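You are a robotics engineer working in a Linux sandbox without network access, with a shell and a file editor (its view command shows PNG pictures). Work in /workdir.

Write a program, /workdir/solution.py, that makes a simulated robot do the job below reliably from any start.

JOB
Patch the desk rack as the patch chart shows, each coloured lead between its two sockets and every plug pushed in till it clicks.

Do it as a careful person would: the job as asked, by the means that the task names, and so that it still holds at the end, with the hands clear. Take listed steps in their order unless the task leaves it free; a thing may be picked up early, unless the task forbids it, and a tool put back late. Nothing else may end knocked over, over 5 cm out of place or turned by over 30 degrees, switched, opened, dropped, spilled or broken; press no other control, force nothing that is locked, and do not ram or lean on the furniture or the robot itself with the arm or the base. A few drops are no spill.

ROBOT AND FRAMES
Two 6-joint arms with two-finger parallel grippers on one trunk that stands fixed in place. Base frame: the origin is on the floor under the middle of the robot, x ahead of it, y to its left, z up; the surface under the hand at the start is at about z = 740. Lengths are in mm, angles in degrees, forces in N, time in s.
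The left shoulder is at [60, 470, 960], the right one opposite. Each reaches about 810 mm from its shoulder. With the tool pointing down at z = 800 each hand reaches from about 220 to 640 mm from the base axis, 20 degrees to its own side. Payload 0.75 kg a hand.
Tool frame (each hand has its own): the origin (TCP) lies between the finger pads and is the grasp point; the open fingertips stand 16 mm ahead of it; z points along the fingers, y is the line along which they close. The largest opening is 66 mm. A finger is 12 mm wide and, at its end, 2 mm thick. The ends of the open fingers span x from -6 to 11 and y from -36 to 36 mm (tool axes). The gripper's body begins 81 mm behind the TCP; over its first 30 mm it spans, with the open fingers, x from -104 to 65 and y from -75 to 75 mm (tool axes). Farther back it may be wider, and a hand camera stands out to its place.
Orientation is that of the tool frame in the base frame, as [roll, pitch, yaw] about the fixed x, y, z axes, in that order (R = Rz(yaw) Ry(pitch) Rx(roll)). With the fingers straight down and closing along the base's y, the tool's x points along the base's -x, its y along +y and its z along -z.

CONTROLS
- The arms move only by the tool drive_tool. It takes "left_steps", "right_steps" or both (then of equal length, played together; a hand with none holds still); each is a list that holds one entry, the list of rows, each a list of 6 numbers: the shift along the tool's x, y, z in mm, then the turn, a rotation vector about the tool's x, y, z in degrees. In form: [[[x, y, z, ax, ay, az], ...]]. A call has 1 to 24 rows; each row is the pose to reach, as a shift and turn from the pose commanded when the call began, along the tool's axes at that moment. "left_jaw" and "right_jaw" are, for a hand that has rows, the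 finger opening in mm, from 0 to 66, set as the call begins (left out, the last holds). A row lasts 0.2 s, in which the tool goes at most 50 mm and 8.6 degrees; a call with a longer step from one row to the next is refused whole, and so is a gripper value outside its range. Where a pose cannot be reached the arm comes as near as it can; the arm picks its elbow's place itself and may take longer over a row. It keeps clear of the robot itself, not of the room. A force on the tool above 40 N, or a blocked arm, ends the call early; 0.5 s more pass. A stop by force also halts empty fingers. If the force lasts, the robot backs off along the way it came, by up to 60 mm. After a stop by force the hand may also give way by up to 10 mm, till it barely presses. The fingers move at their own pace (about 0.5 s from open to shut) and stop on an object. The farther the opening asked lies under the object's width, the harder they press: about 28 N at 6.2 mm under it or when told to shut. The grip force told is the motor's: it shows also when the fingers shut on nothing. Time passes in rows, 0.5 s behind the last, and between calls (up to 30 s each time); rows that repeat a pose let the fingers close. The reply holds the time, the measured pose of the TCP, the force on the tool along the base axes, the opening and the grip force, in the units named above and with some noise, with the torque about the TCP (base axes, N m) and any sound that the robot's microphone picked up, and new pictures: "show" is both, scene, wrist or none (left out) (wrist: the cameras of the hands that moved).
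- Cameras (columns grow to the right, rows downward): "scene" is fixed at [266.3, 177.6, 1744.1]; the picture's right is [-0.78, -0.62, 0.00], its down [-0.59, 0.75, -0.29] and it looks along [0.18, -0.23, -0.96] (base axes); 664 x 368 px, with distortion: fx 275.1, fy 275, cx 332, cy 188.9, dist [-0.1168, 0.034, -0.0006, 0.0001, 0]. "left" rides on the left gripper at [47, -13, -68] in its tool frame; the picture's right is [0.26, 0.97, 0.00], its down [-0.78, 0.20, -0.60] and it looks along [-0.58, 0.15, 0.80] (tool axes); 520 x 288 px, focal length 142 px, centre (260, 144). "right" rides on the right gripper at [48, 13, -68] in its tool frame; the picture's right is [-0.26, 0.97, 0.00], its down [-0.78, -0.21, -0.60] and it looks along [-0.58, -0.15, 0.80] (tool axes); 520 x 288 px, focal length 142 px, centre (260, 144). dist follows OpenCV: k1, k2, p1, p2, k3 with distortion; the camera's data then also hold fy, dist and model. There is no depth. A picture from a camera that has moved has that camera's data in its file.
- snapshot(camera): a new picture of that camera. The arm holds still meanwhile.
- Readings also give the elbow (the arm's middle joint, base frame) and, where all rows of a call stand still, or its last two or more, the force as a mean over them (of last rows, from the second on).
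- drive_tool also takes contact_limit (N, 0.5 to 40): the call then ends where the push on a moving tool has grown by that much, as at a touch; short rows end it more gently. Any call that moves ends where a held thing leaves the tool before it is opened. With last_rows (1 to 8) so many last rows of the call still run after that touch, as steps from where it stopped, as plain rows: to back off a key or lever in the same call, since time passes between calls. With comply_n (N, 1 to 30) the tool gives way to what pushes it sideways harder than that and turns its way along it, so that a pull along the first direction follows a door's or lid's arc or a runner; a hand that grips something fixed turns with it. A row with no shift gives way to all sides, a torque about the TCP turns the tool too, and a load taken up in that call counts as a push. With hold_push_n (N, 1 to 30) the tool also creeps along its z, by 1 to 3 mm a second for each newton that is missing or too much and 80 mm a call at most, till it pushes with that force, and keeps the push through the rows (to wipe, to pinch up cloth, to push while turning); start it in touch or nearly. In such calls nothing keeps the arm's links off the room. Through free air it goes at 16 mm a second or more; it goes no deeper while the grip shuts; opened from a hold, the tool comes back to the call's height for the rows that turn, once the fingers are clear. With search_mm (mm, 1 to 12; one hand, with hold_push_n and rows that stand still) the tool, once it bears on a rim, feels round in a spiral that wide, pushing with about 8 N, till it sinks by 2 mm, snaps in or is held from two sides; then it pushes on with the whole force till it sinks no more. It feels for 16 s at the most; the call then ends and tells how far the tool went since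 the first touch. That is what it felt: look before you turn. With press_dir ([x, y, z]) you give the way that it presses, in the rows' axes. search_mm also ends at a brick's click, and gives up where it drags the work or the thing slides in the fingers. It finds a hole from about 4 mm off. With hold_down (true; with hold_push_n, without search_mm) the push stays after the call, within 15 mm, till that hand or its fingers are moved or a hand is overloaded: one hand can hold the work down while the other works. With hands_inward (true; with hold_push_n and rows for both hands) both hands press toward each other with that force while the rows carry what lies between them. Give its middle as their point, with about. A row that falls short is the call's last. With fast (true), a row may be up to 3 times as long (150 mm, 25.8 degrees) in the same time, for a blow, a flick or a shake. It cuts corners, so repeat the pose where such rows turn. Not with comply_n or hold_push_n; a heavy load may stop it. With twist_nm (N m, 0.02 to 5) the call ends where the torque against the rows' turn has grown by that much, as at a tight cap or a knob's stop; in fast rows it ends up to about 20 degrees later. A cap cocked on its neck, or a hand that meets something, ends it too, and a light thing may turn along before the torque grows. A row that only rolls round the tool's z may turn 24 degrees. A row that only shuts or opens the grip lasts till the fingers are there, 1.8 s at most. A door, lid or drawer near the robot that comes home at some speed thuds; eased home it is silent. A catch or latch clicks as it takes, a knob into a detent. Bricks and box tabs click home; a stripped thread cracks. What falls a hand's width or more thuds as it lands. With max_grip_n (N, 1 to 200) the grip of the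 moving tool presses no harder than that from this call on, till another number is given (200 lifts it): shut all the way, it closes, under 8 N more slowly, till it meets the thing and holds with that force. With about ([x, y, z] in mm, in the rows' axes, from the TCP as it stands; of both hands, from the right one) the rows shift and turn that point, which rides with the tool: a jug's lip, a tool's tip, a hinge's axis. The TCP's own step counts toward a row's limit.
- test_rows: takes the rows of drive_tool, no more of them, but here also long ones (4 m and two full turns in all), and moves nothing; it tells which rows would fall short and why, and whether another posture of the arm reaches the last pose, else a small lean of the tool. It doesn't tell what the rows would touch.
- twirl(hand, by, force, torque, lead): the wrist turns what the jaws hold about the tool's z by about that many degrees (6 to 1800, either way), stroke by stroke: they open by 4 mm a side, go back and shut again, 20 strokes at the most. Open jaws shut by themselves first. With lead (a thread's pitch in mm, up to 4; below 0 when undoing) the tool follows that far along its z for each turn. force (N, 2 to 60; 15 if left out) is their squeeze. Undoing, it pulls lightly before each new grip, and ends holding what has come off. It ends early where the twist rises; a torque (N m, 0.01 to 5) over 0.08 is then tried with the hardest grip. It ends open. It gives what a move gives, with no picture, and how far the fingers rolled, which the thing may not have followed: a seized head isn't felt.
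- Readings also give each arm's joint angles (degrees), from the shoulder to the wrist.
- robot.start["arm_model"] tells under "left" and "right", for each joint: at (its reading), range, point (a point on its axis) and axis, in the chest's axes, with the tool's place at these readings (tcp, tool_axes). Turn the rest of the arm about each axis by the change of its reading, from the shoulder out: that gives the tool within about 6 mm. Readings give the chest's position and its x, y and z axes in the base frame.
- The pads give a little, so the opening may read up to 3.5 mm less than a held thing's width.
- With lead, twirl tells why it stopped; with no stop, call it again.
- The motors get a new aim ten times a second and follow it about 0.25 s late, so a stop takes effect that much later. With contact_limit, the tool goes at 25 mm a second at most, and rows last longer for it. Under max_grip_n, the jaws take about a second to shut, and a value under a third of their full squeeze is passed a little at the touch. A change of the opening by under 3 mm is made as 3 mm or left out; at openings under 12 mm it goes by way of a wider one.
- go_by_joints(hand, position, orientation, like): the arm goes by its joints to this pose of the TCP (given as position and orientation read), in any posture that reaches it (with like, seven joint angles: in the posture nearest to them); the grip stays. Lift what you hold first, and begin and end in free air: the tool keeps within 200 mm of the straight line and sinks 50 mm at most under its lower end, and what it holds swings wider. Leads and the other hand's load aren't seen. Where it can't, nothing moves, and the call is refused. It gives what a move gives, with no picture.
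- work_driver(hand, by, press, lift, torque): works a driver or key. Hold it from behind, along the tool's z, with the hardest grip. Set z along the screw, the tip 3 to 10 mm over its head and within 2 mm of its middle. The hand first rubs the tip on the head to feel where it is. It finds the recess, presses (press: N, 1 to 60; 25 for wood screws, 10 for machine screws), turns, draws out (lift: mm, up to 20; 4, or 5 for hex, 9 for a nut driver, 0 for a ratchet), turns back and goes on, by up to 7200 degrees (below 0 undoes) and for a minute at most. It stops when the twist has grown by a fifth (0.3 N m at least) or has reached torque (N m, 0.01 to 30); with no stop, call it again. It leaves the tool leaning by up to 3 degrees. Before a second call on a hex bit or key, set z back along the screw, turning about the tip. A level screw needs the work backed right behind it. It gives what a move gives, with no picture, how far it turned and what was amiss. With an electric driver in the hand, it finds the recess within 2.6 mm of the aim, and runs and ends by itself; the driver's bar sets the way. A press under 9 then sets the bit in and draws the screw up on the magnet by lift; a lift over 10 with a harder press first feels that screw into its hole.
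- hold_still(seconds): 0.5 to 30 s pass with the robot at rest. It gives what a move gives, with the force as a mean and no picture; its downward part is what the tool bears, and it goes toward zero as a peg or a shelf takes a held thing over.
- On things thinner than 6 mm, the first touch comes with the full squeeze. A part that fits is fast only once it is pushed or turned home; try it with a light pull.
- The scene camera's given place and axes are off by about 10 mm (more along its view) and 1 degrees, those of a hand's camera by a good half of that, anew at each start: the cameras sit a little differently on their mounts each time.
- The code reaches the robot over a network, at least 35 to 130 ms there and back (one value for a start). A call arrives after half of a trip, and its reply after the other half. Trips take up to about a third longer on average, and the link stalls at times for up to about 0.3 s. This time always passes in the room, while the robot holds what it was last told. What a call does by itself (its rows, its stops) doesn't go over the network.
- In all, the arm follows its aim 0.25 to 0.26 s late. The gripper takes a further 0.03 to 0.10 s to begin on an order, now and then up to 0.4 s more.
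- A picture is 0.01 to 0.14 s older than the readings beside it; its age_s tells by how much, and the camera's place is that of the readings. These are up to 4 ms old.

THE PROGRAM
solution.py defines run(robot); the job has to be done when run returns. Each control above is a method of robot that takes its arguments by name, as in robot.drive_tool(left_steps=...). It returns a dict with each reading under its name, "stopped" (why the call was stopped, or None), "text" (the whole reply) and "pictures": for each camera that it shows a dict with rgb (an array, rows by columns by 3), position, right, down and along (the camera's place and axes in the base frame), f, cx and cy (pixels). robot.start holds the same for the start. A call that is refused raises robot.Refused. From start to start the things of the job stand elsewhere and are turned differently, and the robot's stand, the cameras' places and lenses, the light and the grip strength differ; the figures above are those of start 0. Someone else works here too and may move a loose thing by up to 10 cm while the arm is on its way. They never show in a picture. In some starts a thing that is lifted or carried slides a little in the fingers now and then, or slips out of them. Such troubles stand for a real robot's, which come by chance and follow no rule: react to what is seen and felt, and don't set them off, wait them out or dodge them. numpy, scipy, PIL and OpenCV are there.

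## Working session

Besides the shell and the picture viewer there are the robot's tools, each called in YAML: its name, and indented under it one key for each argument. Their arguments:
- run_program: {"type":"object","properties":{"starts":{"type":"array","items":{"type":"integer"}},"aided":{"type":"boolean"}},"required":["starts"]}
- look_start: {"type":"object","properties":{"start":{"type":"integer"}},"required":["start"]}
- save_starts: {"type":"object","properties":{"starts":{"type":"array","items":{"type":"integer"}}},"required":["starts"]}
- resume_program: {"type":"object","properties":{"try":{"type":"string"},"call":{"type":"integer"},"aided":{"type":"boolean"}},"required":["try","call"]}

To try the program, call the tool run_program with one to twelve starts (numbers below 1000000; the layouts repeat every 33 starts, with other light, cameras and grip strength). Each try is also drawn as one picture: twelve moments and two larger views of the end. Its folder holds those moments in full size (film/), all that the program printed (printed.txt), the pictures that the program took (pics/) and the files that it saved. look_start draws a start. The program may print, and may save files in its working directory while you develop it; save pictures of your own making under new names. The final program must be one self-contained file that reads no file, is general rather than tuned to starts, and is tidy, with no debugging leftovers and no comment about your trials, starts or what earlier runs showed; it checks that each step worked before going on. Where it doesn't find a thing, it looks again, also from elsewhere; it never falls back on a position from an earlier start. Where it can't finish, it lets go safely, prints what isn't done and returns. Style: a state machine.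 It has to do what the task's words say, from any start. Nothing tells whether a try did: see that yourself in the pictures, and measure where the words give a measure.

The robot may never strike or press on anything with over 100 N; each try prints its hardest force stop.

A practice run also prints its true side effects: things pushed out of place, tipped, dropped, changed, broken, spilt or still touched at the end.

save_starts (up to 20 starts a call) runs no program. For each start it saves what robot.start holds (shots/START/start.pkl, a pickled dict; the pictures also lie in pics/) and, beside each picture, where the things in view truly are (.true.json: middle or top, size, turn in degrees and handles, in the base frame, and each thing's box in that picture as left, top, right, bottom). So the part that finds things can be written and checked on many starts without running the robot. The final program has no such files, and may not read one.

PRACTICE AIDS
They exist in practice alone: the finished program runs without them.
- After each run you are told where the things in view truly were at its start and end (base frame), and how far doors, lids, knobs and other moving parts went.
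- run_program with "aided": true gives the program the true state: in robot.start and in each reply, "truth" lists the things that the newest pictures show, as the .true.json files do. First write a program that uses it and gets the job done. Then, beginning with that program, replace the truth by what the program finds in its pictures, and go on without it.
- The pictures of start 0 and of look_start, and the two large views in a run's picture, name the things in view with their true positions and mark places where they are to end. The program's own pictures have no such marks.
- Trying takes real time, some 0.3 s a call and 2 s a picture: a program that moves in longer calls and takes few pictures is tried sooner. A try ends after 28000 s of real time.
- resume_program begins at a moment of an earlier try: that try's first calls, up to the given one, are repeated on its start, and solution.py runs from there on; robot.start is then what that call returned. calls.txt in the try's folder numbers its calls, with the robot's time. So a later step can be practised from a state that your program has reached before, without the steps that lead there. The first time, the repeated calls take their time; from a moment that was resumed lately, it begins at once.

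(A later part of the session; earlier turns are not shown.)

```bash
cd /workdir && cat src/m_job.py
```

```text
# ---------------------------------------------------------------- the job

DESK_HEIGHT = 740.0
CARRY_HEIGHT = 64.0      # of a held plug's axis over the desk
PATIENCE = 9            # setbacks after which a socket is given up
MOST_STATES = 600

# Places of the TCP for looking: x from the rack's face, y from the robot's middle toward the arm's own side,
# height over the desk, then the tool's yaw and lean.
RACK_VIEWS = ((-190, 250, 210, 0, 60), (-110, 70, 150, 0, 50), (-130, 170, 110, 0, 42), (-100, 300, 120, 0, 45),
              (-130, 130, 190, 0, 55))
CHART_VIEWS = ((0, 150, 305, 0, 88), (-10, 70, 305, 0, 88), (-20, 240, 315, 0, 86), (-50, 130, 330, 0, 85))
DESK_VIEWS = ((-205, 280, 185, -12, 34), (-170, 110, 130, -12, 30), (-250, 300, 200, -12, 22), (-90, 200, 160, 10, 30))
LOOP_VIEWS = [(-185, y, 95, 0, 15) for y in (350, 250, 150, 50)]
ASIDE = (-205, 420, 200, 0, 34)

# Aims round a socket's middle (y, z), tried one after another while the tip bears on the rim.
AIMS = ((0, 0), (0, 0), (0, -2.2), (0, 2.2), (2.2, 0), (-2.2, 0))


class Job:
    """The state machine: each state is a method that returns the next state, or None at the end."""

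    def __init__(self, robot):
        self.robot = robot
        self.arms = [Arm(robot, hand) for hand in HANDS]
        self.scene = Picture(robot.start["pictures"]["scene"])
        self.chart = {}                 # the colour that belongs in each socket
        self.filled = {}                # the colour that is in each socket
        self.doubtful = set()           # those whose plug is to be looked at
        self.home = set()               # those whose plug was seen to be home since a hand last worked
        self.setbacks = Counter()       # by socket; None counts the others
        self.phantoms = []              # colours and poses of plugs that a closer look didn't bear out
        self.snags = []                 # places where a grip failed
        self.pictures = []              # of the desk, from the latest survey
        self.ends = []                  # how the plugs lie and their leads are wound
        self.planner = None
        self.arm = self.socket = None   # the arm at work, and the socket that it works for
        self.plug = self.index = None   # the plug that it takes, and which of the ends that is
        self.spot = None                # where to park it if it isn't to go in yet
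        self.grip = self.held = None    # the grip on it, and its pose in the tool frame
        self.attempt = None             # the place of a grip that is being tried
        self.roll, self.aims = 0.0, list(AIMS)
        self.states = self.stops = 0

    @property
    def colour(self):
        return self.chart[self.socket]

    def run(self):
        state = self.find_rack
        while state and self.states < MOST_STATES + 30:
            self.states += 1
            try:
                state = state()
            except (Interrupted, np.linalg.LinAlgError) as why:
                self.stops += 1
                state = self.setback(f"{state.__name__} ended early: {why}", self.recover)
        self.report()

    def setback(self, why, state):
        self.setbacks[self.socket] += 1
        print(why if self.socket is None else f"{self.colour} plug for socket {self.socket + 1}: {why}")
        return state

    def report(self):
        missing = [f"{colour} plug in socket {s + 1}" for s, colour in self.chart.items() if s not in self.home]
        if not self.chart:
            print("Not done: nothing is patched, since the rack or its chart wasn't made out.")
        else:
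            print("Not done or not confirmed: " + ", ".join(missing) if missing else "All leads are patched.")

    # ------------------------------------------------------------ getting to know the place

    def travel(self, arm, x, y, z, yaw, lean, jaw=14, show=False):
        place = [x, arm.side * y - arm.errors.origin[1], z]
        arm.go(Pose(place, tool_axes(arm.side * yaw, lean)), jaw=jaw, show=show)

    def view_from(self, arm, view, jaw=14):
        self.travel(arm, *view, jaw=jaw, show=True)
        picture = arm.look()
        for socket in self.filled:
            mask_plug(picture, in_socket(socket, HOME_DEPTH), True)
        return picture

    def make_room(self, arm, *places):
        """Take the other hand aside if it is near one of these places along the rack."""
        other = self.arms[arm is self.arms[0]]
        if min(other.side * (other.tool.p[1] - y) for y in places) < 230:
            self.travel(other, *ASIDE)

    def find_rack(self):
        """Find the rack in the scene picture, and the hand cameras' true places in their pictures of the fingers."""
        origin = search_rack(self.scene, DESK_HEIGHT)
        camera, _, value, _ = track_rack(self.scene, self.scene.pose.shifted(-origin), np.diag([12, 12, 12, 1, 1, 1]) ** 2)
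        origin[:2] = (self.scene.pose @ camera.inv()).p[:2]
        for arm in self.arms:
            arm.errors = Errors(arm.kinematics, origin, 15)
        if value > 18:
            return self.calibrate
        return self.setback("The rack doesn't show in the scene picture.", self.clear_view)

    def clear_view(self):
        """Take the hands out of the scene camera's way."""
        if self.setbacks[None] > 4:
            return None
        for arm in self.arms:
            arm.glide(arm.route(arm.q, arm.kinematics.place(arm.reading.p + arm.side * 60 * Y + 15 * Z, arm.q)))
        self.scene = Picture(self.robot.snapshot(camera="scene")["pictures"]["scene"])
        return self.find_rack

    def calibrate(self):
        """Let each arm learn its own errors by looking at the rack from several places."""
        for arm in self.arms:
            for shift in (30, 60, 90, None):
                picture = arm.picture()
                if arm.calibrate_mount(picture) or shift is None:
                    break
                arm.slide(arm.tool.shifted(arm.side * shift * Y), jaw=66, show=True)
            arm.look(picture)
        for arm in self.arms:
            self.travel(arm, -200, 330, 230, 0, 30, jaw=66)
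        for arm in self.arms:
            sightings = 0
            for view in RACK_VIEWS:
                if sightings < 3:
                    self.view_from(arm, view)
                    sightings += arm.sees_rack
            self.view_from(arm, DESK_VIEWS[0])
            if sightings < 2:
                return self.setback(f"The {arm.hand} hand's camera doesn't make out the rack.", self.clear_view)
        return self.survey if self.chart else self.read_chart

    def read_chart(self):
        """Look at the chart with one hand after the other, till every dot is clear."""
        odds = 0.0
        for view, arm in product(CHART_VIEWS, self.arms):
            x, y, *rest = view
            odds = odds + read_dots(self.view_from(arm, (x, y + arm.side * arm.errors.origin[1], *rest)))
            self.view_from(arm, DESK_VIEWS[0])
            self.chart = chart_from(odds) or {}
            if self.chart:
                self.planner = Planner(self.arms, self.chart)
                self.ends = separate_leads(sorted(set(self.chart.values())))
                return self.study_leads
        return self.finish

    def study_leads(self):
        """Look at the leads' loops from close by, to see which lie on others or are hooked into them."""
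        loose = self.find_all()
        pictures = []
        for arm in self.arms:
            pictures += [self.view_from(arm, view, jaw=66) for view in LOOP_VIEWS]
            self.travel(arm, *DESK_VIEWS[0])
        plugs = defaultdict(list)
        for k, (colour, _) in enumerate(loose):
            plugs[colour].append(k)
        for pair in combinations([colour for colour in plugs if len(plugs[colour]) == 2], 2):
            leads = [(colour, *(loose[k][1] for k in plugs[colour])) for colour in pair]
            loops = [(first(-200 * X) + second(-200 * X)) / 2 for _, first, second in leads]
            if np.linalg.norm(loops[0] - loops[1]) < 250:
                pictures.sort(key=lambda picture: abs(picture.camera(70 * Z)[1] - np.mean(loops, 0)[1]))
                for colour, other, marks in zip(pair, pair[::-1], read_marks(pictures + self.pictures, leads)):
                    for k, mark in zip(plugs[colour], marks):
                        self.ends[k].marks[other] = mark
        return self.survey

    def survey(self):
        """Find the plugs that still lie on the desk and choose the next move."""
        self.arm = self.socket = self.attempt = None
        self.stops = 0
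        for arm in self.arms:
            if arm.popped:
                arm.popped, self.doubtful = False, set(self.filled)
        wanted = [s for s in self.chart if s not in self.filled and self.setbacks[s] < PATIENCE]
        if self.states > MOST_STATES:
            return self.finish
        if self.doubtful or not wanted:
            self.doubtful = self.doubtful or {s for s in self.filled if s not in self.home and self.setbacks[s] < PATIENCE}
            return self.inspect if self.doubtful else self.finish
        loose = self.find_all()
        step = self.planner.first_step(self.ends[:len(loose) + len(self.filled)], wanted)
        if step is None:
            self.setbacks.update(3 * wanted)
            self.phantoms.clear()
            return self.setback("No plug that is still wanted shows on the desk.", self.survey)
        self.index, self.socket, self.spot = step
        self.plug = loose[self.index][1]
        return self.approach if self.choose_grip(self.arms, self.pictures) else self.survey

    def find_all(self):
        """The colours and poses of the loose plugs, from as many views as it takes; they come first among the ends."""
        needed = Counter(colour for socket, colour in self.chart.items() if socket not in self.filled)
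        self.pictures = [self.view_from(arm, DESK_VIEWS[0]) for arm in self.arms]
        for view in DESK_VIEWS[1:] + (None,):
            loose = [(colour, plug) for colour, count in needed.items() for plug in find_loose(
                self.pictures, colour, count, [pose for name, pose in self.phantoms if name == colour])]
            if len(loose) == sum(needed.values()) or view is None:
                break
            for arm in self.arms:
                self.pictures.append(self.view_from(arm, view))
                self.travel(arm, *DESK_VIEWS[0])
        seen = [End(colour, float(plug(-55 * X)[1]), 27 * abs(plug.R[1, 0]), [
            least_costs(plug_grips(arm, self.pictures, colour, plug, self.filled, self.snags)) for arm in self.arms])
            for colour, plug in loose]
        seen += [End(colour, float(SOCKETS[socket, 1]), 0.0, None, socket) for socket, colour in self.filled.items()]
        self.ends = followed(self.ends, seen)
        return loose

    # ------------------------------------------------------------ taking a plug up

    def choose_grip(self, arms, pictures):
        """Settle the grip on the chosen plug, and so the arm. Returns whether there is one."""
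        self.grip = best_grip(arms, pictures, self.colour, self.plug, self.socket, self.spot, self.filled, self.snags)
        if self.grip is None:
            self.snags.append(self.plug(-50 * X))
            return self.setback("there is no room for the hand", False)
        self.arm = self.grip.arm
        return True

    def approach(self):
        """Look at the plug from above it, and settle the grip on what that shows."""
        arm, tool = self.arm, self.plug @ self.grip.pose
        self.attempt = self.plug(-self.grip.behind * X)
        self.make_room(arm, tool.p[1], SOCKETS[self.socket, 1] if self.spot is None else self.spot)
        arm.go(hovering(tool), work=tool, jaw=66, show=True)
        picture = arm.look()
        seen = locate_plug(picture, self.plug, self.colour)
        if seen is None:
            self.phantoms.append((self.colour, self.plug))
            return self.survey
        self.plug = resting(seen)
        if not self.choose_grip([arm], [picture]):
            return self.survey
        return self.drag if self.grip.obstruction >= BURIED else self.grasp

    def drag(self):
        """Pull a plug out from under what covers it, by a free part of its cable."""
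        arm = self.arm
        self.home.clear()
        behind = self.plug(-130 * X)
        views = [Pose([x, behind[1], z], tool_axes(0, 24)) for x, z in ((-200, 110), (-190, 135), (-160, 135))]
        arm.go(min(views, key=lambda view: arm.posture(view)[0] >= HOPELESS), jaw=66, show=True)
        picture = arm.look()
        tool = cable_grip(arm, picture, self.colour, self.plug, self.filled, self.snags)
        if tool is None:
            return self.grasp
        self.setbacks[self.socket] += 1
        self.attempt = tool.p * [1, 1, 0] + PLUG_HEIGHT * Z
        arm.go(tool.shifted(HOVER * Z), tool.shifted(14 * Z), work=tool, jaw=OPENING)
        arm.slide(tool.shifted(-0.7 * Z), pace=4, learn=False)
        arm.relax(jaw=0, rows=6)
        if not 2 < arm.width < 8:
            return self.miss(f"the fingers shut to {arm.width} mm on its cable")
        raised = arm.tool.shifted(2 * Z)
        arm.slide(raised, raised.shifted(way_out(arm, picture, tool, self.colour, self.plug, self.filled)), pace=6, learn=False)
        return self.withdraw

    def grasp(self):
        """Go down round the plug and shut the fingers."""
        arm, grip = self.arm, self.grip
        self.home.clear()
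        tool = off_desk(self.plug @ grip.pose)
        self.attempt = self.plug(-grip.behind * X)
        arm.go(hovering(tool), tool.shifted(16 * Z), work=tool, jaw=OPENING, show=True)
        picture = arm.look()
        seen, turned = (recognise_plug(picture, way, self.colour, [3, 3, 1.5, 0.1, 2, 3]) for way in either_way(self.plug))
        if seen.likeness < max(0.45, turned.likeness - 0.1) or seen.agreeing < 20:
            return self.miss("it isn't where it was")
        plug = resting(seen.plug)
        for above in (14, 3):
            tool = off_desk(plug @ grip.pose)
            arm.slide(tool.shifted(above * Z), tool, pace=4, learn=False)
            if arm.tool.p[2] > tool.p[2] + 1.0:
                arm.slide(tool.shifted(-0.7 * Z), learn=False)
            picture = arm.look()
            mask_plug(picture, plug, False)
            seen = recognise_plug(picture, plug, self.colour, [2, 2, 1.2, 0.1, 2, 2])
            plug = seen.plug if seen.agreeing > 20 else plug
            held = arm.tool.inv() @ plug
            if abs(held(-grip.behind * X)[1]) < 6 and bite(as_held(held)) > max(bite(as_held(grip.pose.inv())) - 3, 1.5):
                break
            plug = resting(plug)
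        else:
            return self.miss("the fingers don't get down round it")
        arm.relax(jaw=0, rows=6)
        if not 10 < arm.width < 14.5:
            return self.miss(f"the fingers shut to {arm.width} mm")
        self.held, self.attempt = as_held(held, centred=True), None
        self.phantoms.clear()
        return self.lift

    def miss(self, why):
        self.snags.append(self.attempt)
        return self.setback(why, self.withdraw)

    def lift(self):
        """Take the plug out from under whatever is above it, and up."""
        arm = self.arm
        raised = arm.tool.shifted(4 * Z)
        free = raised.shifted(way_up(arm.tool, self.held, self.filled))
        arm.slide(raised, free, rise=CARRY_HEIGHT - free(self.held(-50 * X))[2], pace=9, show=True)
        picture = arm.look()
        if not self.see_held(picture):
            return self.setback("it isn't in the fingers", self.withdraw)
        self.shed(picture)
        return self.carry if self.spot is None and self.grip.handy else self.lay_down

    def shed(self, picture):
        """Draw the held plug back from under a lead that has come up on it."""
        arm = self.arm
        plug = arm.tool @ self.held
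        covered = covered_length(picture, plug, self.colour, self.grip.behind)
        back = arm.tool.shifted(-(covered + 25) * heading(yaw_of(plug)))
        if covered and arm.posture(back)[0] + crowding(back, self.filled) < HOPELESS:
            arm.slide(back, pace=8)

    def see_held(self, picture):
        """Measure how the plug sits in the fingers. Returns whether it is there."""
        arm = self.arm
        prior = arm.tool @ self.held
        mask_plug(picture, prior, False)
        seen = recognise_plug(picture, prior, self.colour, [3, 0.4, 2, 0.1, 5, 0.7])
        if seen.agreeing < 54:
            wide = recognise_plug(picture, prior, self.colour, [10, 0.6, 4, 0.1, 14, 1.5])
            seen = max(seen, wide, key=lambda sighting: sighting.agreeing)
        if seen.likeness > 0.45 and seen.agreeing > 25:
            self.held = as_held(arm.tool.inv() @ seen.plug)
        return 8 < arm.width < 14.5 and seen.likeness > 0.3

    def note_crossings(self, y):
        """Keep in mind what the held plug goes across on its way to y along the rack."""
        self.ends = moved(self.ends, self.index, self.ends[self.index]._replace(y=float(y)), True)

    def lay_down(self):
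        """Put the plug on a clear part of the desk: at its parking spot, else about where it came from."""
        self.setbacks[self.socket] += 0.5
        y = self.plug(-55 * X)[1] if self.spot is None else self.spot
        self.planner.parked[self.colour].append(y)
        yaw = springing(self.ends, self.index, y)
        tool = free_spot(self.arm, self.pictures, self.colour, self.plug, self.held, y, yaw, self.filled)
        if tool is None:
            return self.put_back
        self.note_crossings(tool(self.held(-55 * X))[1])
        return self.set_down(tool)

    def put_back(self):
        """Put the plug down where it came from."""
        place = level(self.plug)
        return self.set_down(off_desk(place.shifted(min(-25 - place.p[0], 0) * X) @ self.held.inv()))

    def set_down(self, tool):
        arm = self.arm
        self.make_room(arm, tool.p[1])
        arm.go(tool.shifted((CARRY_HEIGHT - PLUG_HEIGHT) * Z), work=tool, pace=20)
        arm.slide(tool.shifted(0.7 * Z), pace=7, learn=False)
        self.held = None
        arm.relax(jaw=OPENING)
        arm.slide(arm.tool.shifted(3 * Z), learn=False)
        arm.relax(jaw=widest_opening(arm.tool, self.filled), rows=4)
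        return self.withdraw

    def withdraw(self):
        """Open the fingers and take the hand up."""
        arm = self.arm
        self.held = None
        if arm.width < OPENING - 3:
            arm.relax(jaw=OPENING, rows=4)
        clear = arm.tool.shifted(-30 * arm.tool.R[:, 2])
        arm.slide(clear, rise=95 - clear.p[2], pace=12)
        return self.survey

    # ------------------------------------------------------------ plugging it in

    def goal(self, depth):
        """The tool's pose with the held plug's tip that far into the socket."""
        return in_socket(self.socket, depth, self.roll).shifted(np.r_[0, self.aims[0]]) @ self.held.inv()

    def tip(self):
        """Where the held plug's tip is, from the mouth of its socket."""
        return self.arm.tool(self.held.p) - SOCKETS[self.socket]

    def fits(self):
        """Whether the plug is held so that the hand can push it home."""
        tool = self.goal(HOME_DEPTH + 1)
        return crowding(tool, set(self.filled) - {self.socket}) + self.arm.posture(tool)[0] < UNFIT

    def carry(self):
        """Bring the plug in front of its socket."""
        arm, socket = self.arm, self.socket
        cost, self.roll = best_roll(arm, self.held, socket, self.filled)
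        if cost > min(AWKWARD + 3 + 2 * self.setbacks[socket], UNFIT):
            return self.lay_down
        self.aims = list(AIMS)
        self.note_crossings(SOCKETS[socket, 1])
        above = self.goal(-26).shifted((CARRY_HEIGHT - SOCKETS[socket, 2]) * Z)
        arm.go(above, self.goal(-20), work=self.goal(HOME_DEPTH), pace=20, show=True)
        return self.enter

    def enter(self):
        """Line the tip up with the socket and feed it in."""
        arm = self.arm
        for depth in (-11, -4, None):
            is_there = self.see_held(arm.look())
            if arm.width < 2:
                return self.setback("it has left the fingers", self.withdraw)
            if not (is_there and self.fits()):
                del self.aims[1:]
                return self.back_out
            if depth is not None:
                arm.slide(self.goal(depth), pace=3, show=True)
        arm.settle(self.goal(-2.5), self.held.p, np.array([0.25, 1, 1]), 0.9)
        arm.slide(self.goal(8), pace=2, learn=False)
        return self.push if self.tip()[0] > 5.2 else self.back_out

    def back_out(self):
        """Draw the plug back, to try the next aim or, when none is left, a new grip."""
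        arm = self.arm
        arm.relax()
        arm.slide(arm.tool.shifted(-max(self.tip()[0] + 18, 0) * X), pace=4, show=True, learn=False)
        self.filled.pop(self.socket, None)
        self.doubtful.discard(self.socket)
        if len(self.aims) > 1:
            self.aims.pop(0)
            return self.enter
        arm.slide(arm.tool.shifted(-10 * X), rise=CARRY_HEIGHT - SOCKETS[0, 2])
        return self.setback("it doesn't go in", self.lay_down)

    def push(self):
        """Push harder and harder along the socket's axis till the plug clicks."""
        arm = self.arm
        arm.clicked = False
        self.filled[self.socket] = self.colour
        self.doubtful.add(self.socket)
        for force in (5, 9, 13, 16, 18.5, 21, 23.5, 26, 28, 30, 32):
            arm.press(self.goal(min(self.tip()[0] + 1, HOME_DEPTH + 1)), self.held(-self.grip.behind * X), force)
            depth = self.tip()[0]
            if arm.clicked or (force >= 18 and depth < 12) or depth > HOME_DEPTH + 3 or arm.force[0] < -32:
                break
        return self.release if arm.clicked or self.tip()[0] > 14 else self.back_out

    def release(self):
        """Let go of the plug and see whether it is home."""
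        arm, socket = self.arm, self.socket
        self.held = None
        arm.relax()
        arm.relax(jaw=OPENING, rows=4)
        arm.slide(arm.tool.shifted(-30 * arm.tool.R[:, 2]), pace=8, show=True)
        plug = self.plug_in(arm.look(), socket)
        if arm.clicked and plug and self.is_home(plug, socket):
            self.doubtful.remove(socket)
        return self.withdraw

    # ------------------------------------------------------------ checking and mending

    def plug_in(self, picture, socket):
        """The plug that a picture shows in a socket, however deep, or None."""
        sightings = [recognise_plug(picture, in_socket(socket, depth), self.chart[socket], spread)
                     for depth, spread in ((HOME_DEPTH - 2, [4, 1, 1, 0.1, 1.5, 1.5]), (12, [6, 2, 2, 0.1, 5, 4]))]
        seen = sightings[sightings[1].agreeing > sightings[0].agreeing + 8]
        there = np.linalg.norm(seen.plug.p[1:] - SOCKETS[socket, 1:]) < 9 and seen.plug.p[0] > SOCKETS[socket, 0]
        return seen.plug if there and seen.likeness > 0.4 and seen.agreeing > 25 else None

    def is_home(self, plug, socket):
        return plug(-40 * X)[0] + 40 - SOCKETS[socket, 0] > HOME_DEPTH - 1.9

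    def inspect(self):
        """Look at a plug in its socket: it may be home, want another push, or have come out."""
        socket = self.socket = min(self.doubtful)
        views = [(arm, Pose([x, SOCKETS[socket, 1] + arm.side * aside, 105], tool_axes(0, 30, -arm.side * roll)), cost)
                 for arm in self.arms
                 for x, aside, roll, cost in ((-50, 0, 10, 0), (-40, 20, 25, 1), (-65, -20, -10, 1.5), (-60, 40, 35, 2))]
        for arm, pose, _ in sorted(views, key=lambda view: view[0].posture(view[1])[0] + view[2])[:3]:
            self.arm = arm
            self.make_room(arm, pose.p[1])
            arm.go(pose, jaw=66, show=True)
            plug = self.plug_in(arm.look(), socket)
            if plug:
                break
        self.doubtful.remove(socket)
        if plug is None:
            del self.filled[socket]
            return self.setback("it isn't in its socket", self.survey)
        if not self.is_home(plug, socket):
            self.plug, self.spot = plug, None
            self.index = int(np.argmin([abs(end.y - SOCKETS[socket, 1]) + 1e4 * (end.colour != self.colour) for end in self.ends]))
            return self.setback("it isn't home", self.regrip if self.setbacks[socket] < PATIENCE else self.survey)
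        self.home.add(socket)
        return self.inspect if self.doubtful else self.survey

    def regrip(self):
        """Take a plug that is partly in by the taper at its rear, which can't slip through the fingers."""
        behind, plug = 73.0, self.plug
        held = as_held(grip_pose(behind, 30).inv())
        options = [(*best_roll(arm, held, self.socket, self.filled), arm) for arm in self.arms]
        cost, self.roll, arm = min(options, key=lambda option: option[0])
        if cost >= HOPELESS:
            return self.setback("no hand reaches it", self.survey)
        self.travel(self.arm, *DESK_VIEWS[0])
        self.arm, self.grip = arm, Grip(cost, 0.0, arm, held.inv(), behind, True)
        self.make_room(arm, SOCKETS[self.socket, 1])
        self.home.clear()
        for away in (70, 22, 0):
            tool = Pose(plug.p, rot(unrot(plug.R) * [0, 1, 1]) @ rot(self.roll * X)) @ held.inv()
            if away > 50:
                arm.go(tool.shifted(-away * tool.R[:, 2]), work=tool, jaw=OPENING, show=True)
            else:
                arm.slide(tool.shifted(-away * tool.R[:, 2]), pace=6, show=True)
            picture = arm.look()
            mask_plug(picture, plug, False)
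            plug = self.plug_in(picture, self.socket) or plug
        arm.relax(jaw=0, rows=6)
        if not 8 < arm.width < 14.5:
            return self.setback(f"the fingers shut to {arm.width} mm", self.withdraw)
        self.held, self.aims = as_held(arm.tool.inv() @ plug, centred=True), list(AIMS)
        return self.push

    def recover(self):
        """After a move that ended early: bring a plug that is still held to a safe place, or take the hand up."""
        if self.arm is None:
            return self.survey if self.chart else self.clear_view
        arm = self.arm
        if self.held is None:
            self.snags += [] if self.attempt is None else [self.attempt]
            return self.withdraw
        holding = arm.width > 2 and self.stops < 4
        depth, *aside = self.tip()
        if np.linalg.norm(aside) < 12 and depth > -12:
            return self.back_out if holding and (depth < 14 or self.socket not in self.filled) else self.withdraw
        return self.put_back if holding else self.withdraw

    def finish(self):
        """Take both hands away from the work."""
        self.arm = self.socket = None
        for arm in self.arms:
            self.travel(arm, *DESK_VIEWS[0])
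        return None


def run(robot):
    Job(robot).run()
```

```bash
cd /workdir && cat src/k_plan.py src/j_cables.py
```

```text
# ---------------------------------------------------------------- the order of work

def find_loose(pictures, colour, count, phantoms):
    """The likeliest plugs of a colour in some pictures, less likely where none was found on a closer look."""
    found = []
    for picture in pictures:
        for likeness, plug in find_plugs(picture, colour):
            found.append((likeness - 0.2 * sum(same_place(plug, other) for other in phantoms), level(plug)))
    plugs = []
    for likeness, plug in sorted(found, key=lambda entry: -entry[0]):
        if likeness > 0.4 and not any(overlap(plug, other) for other in plugs):
            plugs.append(plug)
    return plugs[:count]


def overlap(plug, other):
    middle = other.inv()(plug(-52 * X)) + 52 * X
    return abs(middle[0]) < 32 and abs(middle[1]) < 10


def same_place(plug, other):
    return np.linalg.norm(plug.p - other.p) < 15 and plug.R[:, 0] @ other.R[:, 0] > 0.9


def lying_at(y, x=-50.0, yaw=0.0):
    """A plug on the desk with its tip at x and the middle of its barrel at y."""
    return Pose([x, y + 55 * heading(yaw)[1], PLUG_HEIGHT], rot(yaw * Z))


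def springing(ends, k, y):
    """The heading to which its cable turns plug k if that lies at y: a lead is a springy hairpin."""
    for j, mate in enumerate(ends):
        if j != k and mate.colour == ends[k].colour:
            opening = y - mate.y - copysign(HAIRPIN, ends[k].y - mate.y)
            return min(max(opening * (0.2 if mate.socket is None else 0.42), -58), 58)
    return 0.0


def free_spot(arm, pictures, colour, plug, held, y, yaw, filled):
    """The tool's pose for laying a held plug on a clear part of the desk, about at y and with that heading, or None."""
    own = colour, plug(-np.arange(0, 160, 5)[:, None] * X)
    best = HOPELESS, None
    for x, aside, turn in product((-30, -48, -70, -95), (0, -10, 10, -25, 25), (0, -15, 15, -45, 45, -80, 80)):
        spot = lying_at(y + aside, x - abs(yaw) / 3, yaw + turn)
        cost = abs(x + 30) / 60 + abs(aside) / 20 + abs(turn) / 30
        if cost < best[0]:
            cost += 25 * clutter(pictures, spot(patch(np.arange(-80, 1, 8), 18, -1.5)), LEAD_COLOURS, own)
            cost += sum(4 * np.exp(-((y + aside - SOCKETS[s, 1]) / 27) ** 2) for s in filled)
        for roll in (0, -10, 10, -20, 20) if cost < best[0] else ():
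            tool = off_desk(spot @ Pose(0 * Z, rot(roll * X)) @ held.inv())
            best = min(best, (cost + arm.posture(tool)[0] + crowding(tool, filled) + (roll / 25) ** 2, tool),
                       key=lambda entry: entry[0])
    return best[1]


def best_grip(arms, pictures, colour, plug, socket, spot, filled, snags):
    """The best grip on a plug that is to go into a socket or, if a spot is given, to be parked there."""
    best = np.inf, None
    for grip in sorted((grip for arm in arms for grip in plug_grips(arm, pictures, colour, plug, filled, snags)),
                       key=lambda grip: grip.cost):
        if grip.cost >= best[0]:
            break
        if spot is not None:
            onward = min(0.5 * grip.arm.posture(lying_at(spot) @ grip.pose)[0], 2 * AWKWARD)
        elif grip.handy:
            onward = min(best_roll(grip.arm, as_held(grip.pose.inv()), socket, filled)[0], UNFIT)
        else:
            onward = UNFIT
        best = min(best, (grip.cost + onward, grip), key=lambda entry: entry[0])
    return best[1] if best[0] < HOPELESS else None


# Moves (each a plug, its socket and its parking spot), their cost, how the plugs lie after them, and the leads they patch.
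Way = namedtuple("Way", "moves cost ends leads")


class Planner:
    """Finds the order in which no plug comes to lie under another and no lead is hooked round another.

    It goes lead by lead and reckons along the rack alone. A plug that lies in front of a socket that is
    needed goes first, into a socket of its own or to a parking spot."""

    SLIPPING, TWIST, PARKING, TANGLE, HOOK = 0.5, 0.8, 1.2, 3.0, 20.0

    def __init__(self, arms, chart):
        self.arms, self.chart = arms, chart
        self.span = {colour: np.ptp([SOCKETS[s, 1] for s in chart if chart[s] == colour]) for colour in chart.values()}
        self.parked = defaultdict(list)     # where each lead's plugs were laid down
        self.wanted = []                    # the sockets that are still to be filled
        self.lead = None                    # the one that is being worked on

    @lru_cache(None)
    def taking(self, y, yaw):
        """Each arm's cost of taking a plug that is going to lie so, less what the choice of grip then saves."""
        plug = lying_at(y, -45 - abs(yaw) / 2, yaw)
        return [least_costs(grips_at(arm, plug, 49.0, 0.0, {}), 1.5) for arm in self.arms]

    @lru_cache(None)
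    def pushing(self, socket, neighbours):
        return tuple(min(best_roll(arm, as_held(grip_pose(behind, 30).inv()), socket, neighbours)[0] + GRIP_PLACES[behind]
                         for behind in (49.0, 66.0)) for arm in self.arms)

    def open_sockets(self, ends, colour):
        return [s for s in self.wanted if self.chart[s] == colour and all(end.socket != s for end in ends)]

    @staticmethod
    def covering(end, ends, lanes=()):
        """The cost of taking a loose plug, for the plugs that are over it or close beside it, or will be in some lanes."""
        cost = 0.0
        for y in [other.y for other in ends if other.socket is not None] + list(lanes):
            cost += 25 * exp(-(max(abs(end.y - y) - 0.2 * end.half, 0) / 24) ** 2)
        for other in ends:
            if other.socket is None and other is not end:
                cost += 3 * exp(-(max(abs(end.y - other.y) - 0.5 * (end.half + other.half), 0) / 18) ** 2)
        return cost

    def best(self, ways, count, lanes=(), colour=None):
        """The ways that promise most, no two with a like outcome, if a lead of this colour is going to fill these lanes."""
        def outlook(way):
            return way.cost + sum(self.covering(end, way.ends, () if end.colour == colour else lanes)
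                                  for end in way.ends if end.socket is None)

        outcomes = {}
        for way in sorted(ways, key=outlook):
            outcomes.setdefault(frozenset((end.colour, round(end.y / 45 + 0.2)) for end in way.ends), way)
        return list(outcomes.values())[:count]

    def lying(self, ends, k, y):
        """Plug k as it would lie loose at y."""
        yaw = springing(ends, k, y)
        return ends[k]._replace(y=y, half=27 * abs(heading(yaw)[1]), taking=self.taking(round(y / 20) * 20, round(yaw / 11) * 11))

    def crossing(self, ends, k, after):
        """The cost of carrying plug k to where it is afterwards, for the leads that it crosses or is hooked into."""
        end, there = ends[k], after[k]
        crossed = Counter(ends[j].colour for j in passed(ends, k, there.y))
        lead = [mate for mate in after if mate.colour == end.colour]
        cost, may_slip = self.TWIST * crossed[end.colour], all(mate.socket is not None for mate in lead)
        for colour in end.marks:
            before = winding(ends, end.colour, colour)
            now = winding(after, end.colour, colour) if crossed else before
            cost += 2 * self.HOOK * (max(now, CROSSED) - max(before, CROSSED))
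            if before > CROSSED:
                cost += (now > CROSSED) * (abs(there.y - end.y) / 25 + 6 * (there.socket is not None))
                cost += self.HOOK * crossed[end.colour]
            if crossed[colour] and now >= before:
                loose = sum(other.socket is None for other in ends if other.colour == colour)
                cost += loose * (self.TANGLE if there.socket is None else self.TWIST)
                if any(colour in mate.under for mate in lead):
                    # Only a lead that ends up tighter than the one above it draws itself out from under that.
                    tighter = self.span[end.colour] > max(self.span[colour], CABLE_LENGTH / 2)
                    twisted = any(colour in other.under for other in ends if other.colour == colour)
                    slips = may_slip and tighter and crossed[colour] == 1 and not loose
                    cost += self.SLIPPING + self.TANGLE * twisted if slips else self.HOOK
                    may_slip = False
        return cost

    def shift(self, ends, k, y, socket=None):
        """What it costs to carry plug k to y, apart from the arm's strain, and how the plugs lie then."""
        end = ends[k]
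        after = moved(ends, k, self.lying(ends, k, y) if socket is None else end._replace(y=y, socket=socket), True)
        cost = self.covering(end, ends) + self.crossing(ends, k, after)
        for j, mate in enumerate(ends):
            if j != k and mate.colour == end.colour:
                far = abs(y - mate.y)
                if mate.socket is None and far > 30:
                    kept = min(max(far, 60), 178) if socket is not None else min(far, 270)
                    trails = y + copysign(kept, mate.y - y)
                    drawn = max(far - kept, 0) / 60
                    cost += drawn ** 2 + min(drawn, 0.5) * self.covering(mate, ends)
                    cost += self.HOOK * bool(passed(after, j, trails))
                    cost += (j in passed(ends, k, y)) * (socket is not None) * far / 100
                    if abs(kept - far) > 5 or kept > (100 if socket is None else 75):
                        after = moved(after, j, self.lying(after, j, trails), False)
                elif mate.socket is not None and socket is None:
                    cost += (max(far - 125, 0) / 12) ** 2 + (max(55 - far, 0) / 10) ** 2
        return cost, after

    def parkings(self, way, k, spots):
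        """A way goes on with plug k being parked at one of some spots; its partner goes ahead where that is in the way."""
        end = way.ends[k]
        used = self.parked[end.colour]
        socket = next(s for s in self.chart if self.chart[s] == end.colour and all(e.socket != s for e in way.ends))
        for y in spots:
            cost, ends, steps = way.cost, way.ends, [(k, socket, y)]
            side = copysign(1, y - end.y)
            for j, other in enumerate(ends):
                if j != k and other.colour == end.colour and other.socket is None:
                    if 0 < side * (other.y - end.y) < side * (y - end.y) + 36:
                        steps.insert(0, (j, socket, y + HAIRPIN * side))
            if abs(steps[0][2]) < SEAMS[0] + 70:
                for j, _, spot in steps:
                    extra, after = self.shift(ends, j, spot)
                    cost += self.PARKING + abs(spot - ends[j].y) / 300 + extra
                    cost += max(len(used) - 2, 0) ** 2 / 2 + sum(2.5 * exp(-((spot - old) / 25) ** 2) for old in used)
                    cost += min(a.somehow + 0.5 * b.somehow for a, b in zip(ends[j].taking, after[j].taking))
                    cost += sum(4 * exp(-((other.y - spot) / 42) ** 2) + 20 * exp(-((other.y - spot) / 20) ** 2)
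                                for other in after if other.socket is None and other.colour != end.colour)
                    ends = after
                yield Way(way.moves + steps, cost, ends, way.leads)

    def clearings(self, way, lanes, plugs, colour, may_seat):
        """A way goes on with some of these plugs being taken out of the lanes that a lead needs."""
        ways = [way]
        for j in plugs:
            for way in list(ways):
                other = way.ends[j]
                if other.socket is None and min(abs(other.y - lane) for lane in lanes) - other.half < 44:
                    spots = [lane + step for lane in lanes for step in (-122, -55, 55, 122)]
                    ways += self.parkings(way, j, [y for y in spots if 14 < abs(y - other.y) < 270
                                                   and min(abs(y - lane) for lane in lanes) > 50])
                    for socket in self.open_sockets(way.ends, other.colour) if may_seat else ():
                        ways += self.seatings(way, j, socket)
            ways = self.best(ways, 5, lanes, colour)
        return ways

    def seatings(self, way, k, socket):
        """A way goes on with plug k being put into a socket; if no arm can do that well, it is moved a little first."""
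        lane, end = float(SOCKETS[socket, 1]), way.ends[k]
        pushing = self.pushing(socket, tuple(sorted(
            other.socket for other in way.ends if other.socket is not None and abs(other.socket - socket) == 1)))

        def strain(plug):
            return min(a.handily + b for a, b in zip(plug.taking, pushing))

        ways = self.clearings(way, [lane], [j for j in range(len(way.ends)) if j != k], None, False)
        if strain(end) > min(pushing) + AWKWARD:
            ways += self.parkings(way, k, [end.y + step for step in range(-135, 136, 45)])
        for moves, cost, ends, leads in ways:
            extra, after = self.shift(ends, k, lane, socket)
            yield Way(moves + [(k, socket, None)], cost + extra + min(strain(ends[k]), UNFIT + AWKWARD), after, leads)

    def completions(self, way, colour):
        """A way goes on with the plugs of one lead being put into their sockets."""
        lanes = [float(SOCKETS[s, 1]) for s in self.open_sockets(way.ends, colour)]
        own = [k for k, end in enumerate(way.ends) if end.colour == colour and end.socket is None]
        if not lanes or not own:
            return [way]
        way = way._replace(cost=way.cost + 0.6 * (not way.leads and colour != self.lead), leads=way.leads + [colour])
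        ways = self.clearings(way, lanes, [j for j in range(len(way.ends)) if j not in own], colour, True)
        for _ in range(min(len(own), len(lanes))):
            ways = self.best([longer for way in ways for k in own if way.ends[k].socket is None
                              for socket in self.open_sockets(way.ends, colour) for longer in self.seatings(way, k, socket)], 8)
        return ways

    def unwindings(self, way, pair):
        """A way goes on with a plug of two wound leads being carried back across the other lead, room being made first."""
        plugs = sorted((k for k, end in enumerate(way.ends) if end.colour in pair), key=lambda k: way.ends[k].y)
        before = winding(way.ends, *pair)
        roomy, longer = [way], []
        for k in plugs:
            if way.ends[k].socket is None:
                roomy += [wider for narrow in roomy if len(narrow.moves) < len(way.moves) + 2
                          for wider in self.parkings(narrow, k, [way.ends[k].y + step for step in (-60, 60)])]
        plugs = plugs if before > CROSSED else plugs[1:3]
        for wide, (k, j) in product(roomy, [*zip(plugs, plugs[1:]), *zip(plugs[1:], plugs)]):
            end, other = wide.ends[k], wide.ends[j]
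            if end.socket is None and end.colour != other.colour:
                longer += self.parkings(wide, k, [other.y + copysign(gap, other.y - end.y) for gap in (36, 55)])
        return [way for way in longer if winding(way.ends, *pair) < before]

    def whole(self, way):
        """The best way on till all leads are patched."""
        colours = sorted({self.chart[s] for s in self.wanted})
        plans = {frozenset(): [way]}
        for _ in colours:
            longer = defaultdict(list)
            for (done, ways), colour in product(plans.items(), colours):
                for way in ways if colour not in done else ():
                    longer[done | {colour}] += self.completions(way, colour)
            plans = {done: self.best(ways, 4) for done, ways in longer.items()}
        return plans[frozenset(colours)][0]

    def first_step(self, ends, wanted):
        """The plug to be moved first, its socket and, if it is only to be parked, its spot; None if nothing can be done."""
        self.wanted = wanted
        openings = [Way([], 0.0, ends, [])]
        for pair in combinations(sorted({end.colour for end in ends}), 2):
            ways = openings[:1]
            while ways and winding(ways[0].ends, *pair) > APART and sum(
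                    end.colour in pair and end.socket is None for end in ends) > 2:
                ways = self.best([longer for way in ways for longer in self.unwindings(way, pair)], 3)
                openings += ways[:2]
        self.plan = min(map(self.whole, openings), key=lambda way: way.cost)
        if not self.plan.moves:
            return None
        self.lead = self.plan.leads[0]
        return self.plan.moves[0]


# ---------------------------------------------------------------- cables

def paint_seen(pictures, colour, points):
    """How surely each point has a colour, in the first of some pictures that has it in view."""
    values = np.full(points.shape[:-1], np.nan)
    for picture in pictures:
        unseen = np.isnan(values)
        if unseen.any():
            uv = picture.project(picture.camera, points[unseen])
            values[unseen] = np.where(picture.free(uv, 0), sample(picture.paints[PAINT[colour]], uv), np.nan)
    return np.nan_to_num(values, nan=0.3)


def trace_cable(pictures, colour, plug, steps, goal=None):
    """Points 8 mm apart along the cable that leaves a plug on the desk; if a goal is given, they lead there."""
    bends = np.radians([-22, -13, -6, 0, 6, 13, 22])
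    paths = plug([[(-86.0, y, 0)] for y in (-6, -3, 0, 3, 6)]) * [1, 1, 0] + 3 * Z
    angles, scores = np.full(5, np.radians(yaw_of(plug) + 180)), -0.3 * np.abs(np.arange(-2, 3))
    for left in range(steps, 0, -1):
        angles = (angles[:, None] + bends).ravel()
        along = np.stack([np.cos(angles), np.sin(angles), 0 * angles], 1)
        paths = np.repeat(paths, len(bends), 0)
        ends = paths[:, -1] + 8 * along
        paths = np.concatenate([paths, ends[:, None]], 1)
        across = ends + np.multiply.outer([-1.5, 0, 1.5], np.cross(Z, along))
        scores = (scores[:, None] - 2.5 * bends ** 2).ravel() + paint_seen(pictures, colour, across).mean(0)
        if goal is not None:
            scores -= np.maximum(np.linalg.norm(ends - goal, axis=1) / 8 - left, 0)
        order = np.argsort(-scores)
        _, distinct = np.unique(np.rint(np.c_[ends[order, :2] / 1.5, 10 * angles[order]]), axis=0, return_index=True)
        keep = order[np.sort(distinct)[:400]]
        paths, angles, scores = paths[keep], angles[keep], scores[keep]
    return paths[0]


def trace_lead(pictures, colour, first, second):
    """A line along a lead from plug to plug, with a straight piece from each plug to the rack."""
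    lines = []
    for start, stop, order in ((first, second, 1), (second, first, -1)):
        line = trace_cable(pictures, colour, start, 50, stop(-70 * X))
        lines.append(line[:np.linalg.norm(line - stop(-88 * X), axis=1).argmin() + 1][::order])
    line = max(lines, key=lambda line: paint_seen(pictures, colour, line).sum())
    barrels = np.array([plug(-55 * X) for plug in (first, second)])
    return np.vstack([barrels[0] * Y, barrels[0], line, barrels[1], barrels[1] * Y])


def crossings(first, second):
    """Where two lines cross, seen from above: for each crossing, the number of points along either line."""
    a, b, offset = np.diff(first, axis=0)[:, None], np.diff(second, axis=0), second[:-1] - first[:-1, None]
    shares = np.stack([np.cross(offset, b)[..., 2], np.cross(offset, a)[..., 2]], -1) / (np.cross(a, b)[..., 2:] + 1e-9)
    inside = ((shares >= 0) & (shares < 1)).all(-1)
    return np.argwhere(inside) + shares[inside]


def unbroken(pictures, colour, line, place):
    """How surely a lead shows all the way past a place on its line."""
    points = np.stack([np.interp(place + np.linspace(-1, 1, 17), np.arange(len(line)), row) for row in line.T], 1)
    across = np.cross(Z, unit(points[-1] - points[0]))
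    return paint_seen(pictures, colour, points + np.linspace(-2, 2, 5)[:, None, None] * across).max(0).min()


# ---------------------------------------------------------------- how the leads are wound round each other
# For each other lead a plug has a mark, a whole number: along a cable, the mark is mirrored in that of each cable
# it passes under. The spread of the four marks of two leads is their winding, however their slack lies.

APART, CROSSED = 1, 2       # windings; with a higher one two leads are hooked into each other

# A plug: its lead's colour, the middle and half the extent of its barrel along the rack, each arm's costs of
# taking it, its socket once it is in one, its marks, and the leads that were carried across it, its own included.
End = namedtuple("End", "colour y half taking socket marks under", defaults=(None, None, frozenset()))


def read_marks(pictures, leads):
    """The marks that the plugs of two leads, each given as its colour and its plugs, have for the other lead."""
    lines = [trace_lead(pictures, *lead) for lead in leads]
    places = crossings(*lines)
    votes = np.array([unbroken(pictures, leads[0][0], lines[0], s) - unbroken(pictures, leads[1][0], lines[1], t)
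                      for s, t in places] + [0.0])
    lower = (np.where(np.abs(votes) > 0.4, votes, max(votes, key=abs))[:-1] > 0).astype(int)
    for k, line in enumerate(lines):
        # A plug is lifted on its way to the rack, so it goes over whatever lies there.
        lower[(places[:, k] < 1) | (places[:, k] > len(line) - 2)] = 1 - k

    def piece(k, place):
        return k * (np.sum(lower == 0) + 1) + np.sum(places[lower == k, k] < place)

    rules = np.eye(len(places) + 2)
    for place, k in zip(places, lower):
        before = piece(k, place[k])
        rules[before + 1, before] += 1
        rules[before + 1, piece(1 - k, place[1 - k])] -= 2
    marks = np.linalg.inv(rules)[:, piece(1, 0)] * np.linalg.det(rules)
    return [[round(marks[piece(k, place)]) for place in (0, np.inf)] for k in (0, 1)]


def winding(ends, first, second):
    marks = [end.marks[second if end.colour == first else first] for end in ends if end.colour in (first, second)]
    return max(marks) - min(marks)


def passed(ends, k, y):
    """The plugs that plug k passes on its way to y, in their order."""
    return sorted((j for j, end in enumerate(ends) if (end.y - ends[k].y) * (end.y - y) < 0),
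                  key=lambda j: abs(ends[j].y - ends[k].y))


def exchanged(ends, upper, lower):
    """The plugs after one of them has gone across another."""
    over, under = ends[upper], ends[lower]
    if over.colour == under.colour:
        marks = {colour: 2 * over.marks[colour] - mark for colour, mark in under.marks.items()}
    else:
        marks = {**under.marks, over.colour: 2 * over.marks[under.colour] - under.marks[over.colour]}
    return [*ends[:lower], under._replace(marks=marks), *ends[lower + 1:]]


def moved(ends, k, end, carried):
    """The plugs after plug k has come to lie as end does.

    Carried, it goes over the others. If it has slid there, it undoes a crossing where it can, and else
    goes over loose plugs and under those in sockets."""
    for j in passed(ends, k, end.y):
        after = exchanged(ends, k, j)
        if not carried:
            options = [after, exchanged(ends, j, k)][::1 if ends[j].socket is None else -1]
            after = min(options, key=lambda option: sum(winding(option, end.colour, colour) for colour in ends[k].marks))
        elif len({mate.marks.get(ends[j].colour) for mate in ends if mate.colour == end.colour}) == 1:
            after[j] = after[j]._replace(under=after[j].under | {end.colour})
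        ends = after
    return [*ends[:k], end._replace(marks=ends[k].marks, under=ends[k].under), *ends[k + 1:]]


def separate_leads(colours):
    """The plugs of leads that lie side by side, out of the way."""
    return [End(colour, 1000.0 + 10 * rank + plug, 0.0, None, None,
                {other: int(colour < other) for other in colours if other != colour})
            for rank, colour in enumerate(colours) for plug in range(2)]


def followed(ends, seen):
    """The plugs as they are seen now, with the marks that they have come by; those that aren't seen come last."""
    distance = [[(new.y - old.y) ** 2 + 1e9 * (new.colour != old.colour) for old in ends] for new in seen]
    order = list(linear_sum_assignment(np.reshape(distance, (-1, len(ends))))[1])
    ends = [ends[k] for k in order] + [end._replace(socket=None) for k, end in enumerate(ends) if k not in order]
    for k in sorted(range(len(seen)), key=lambda k: -abs(seen[k].y - ends[k].y)):
        ends = moved(ends, k, seen[k], False)
    return ends
```

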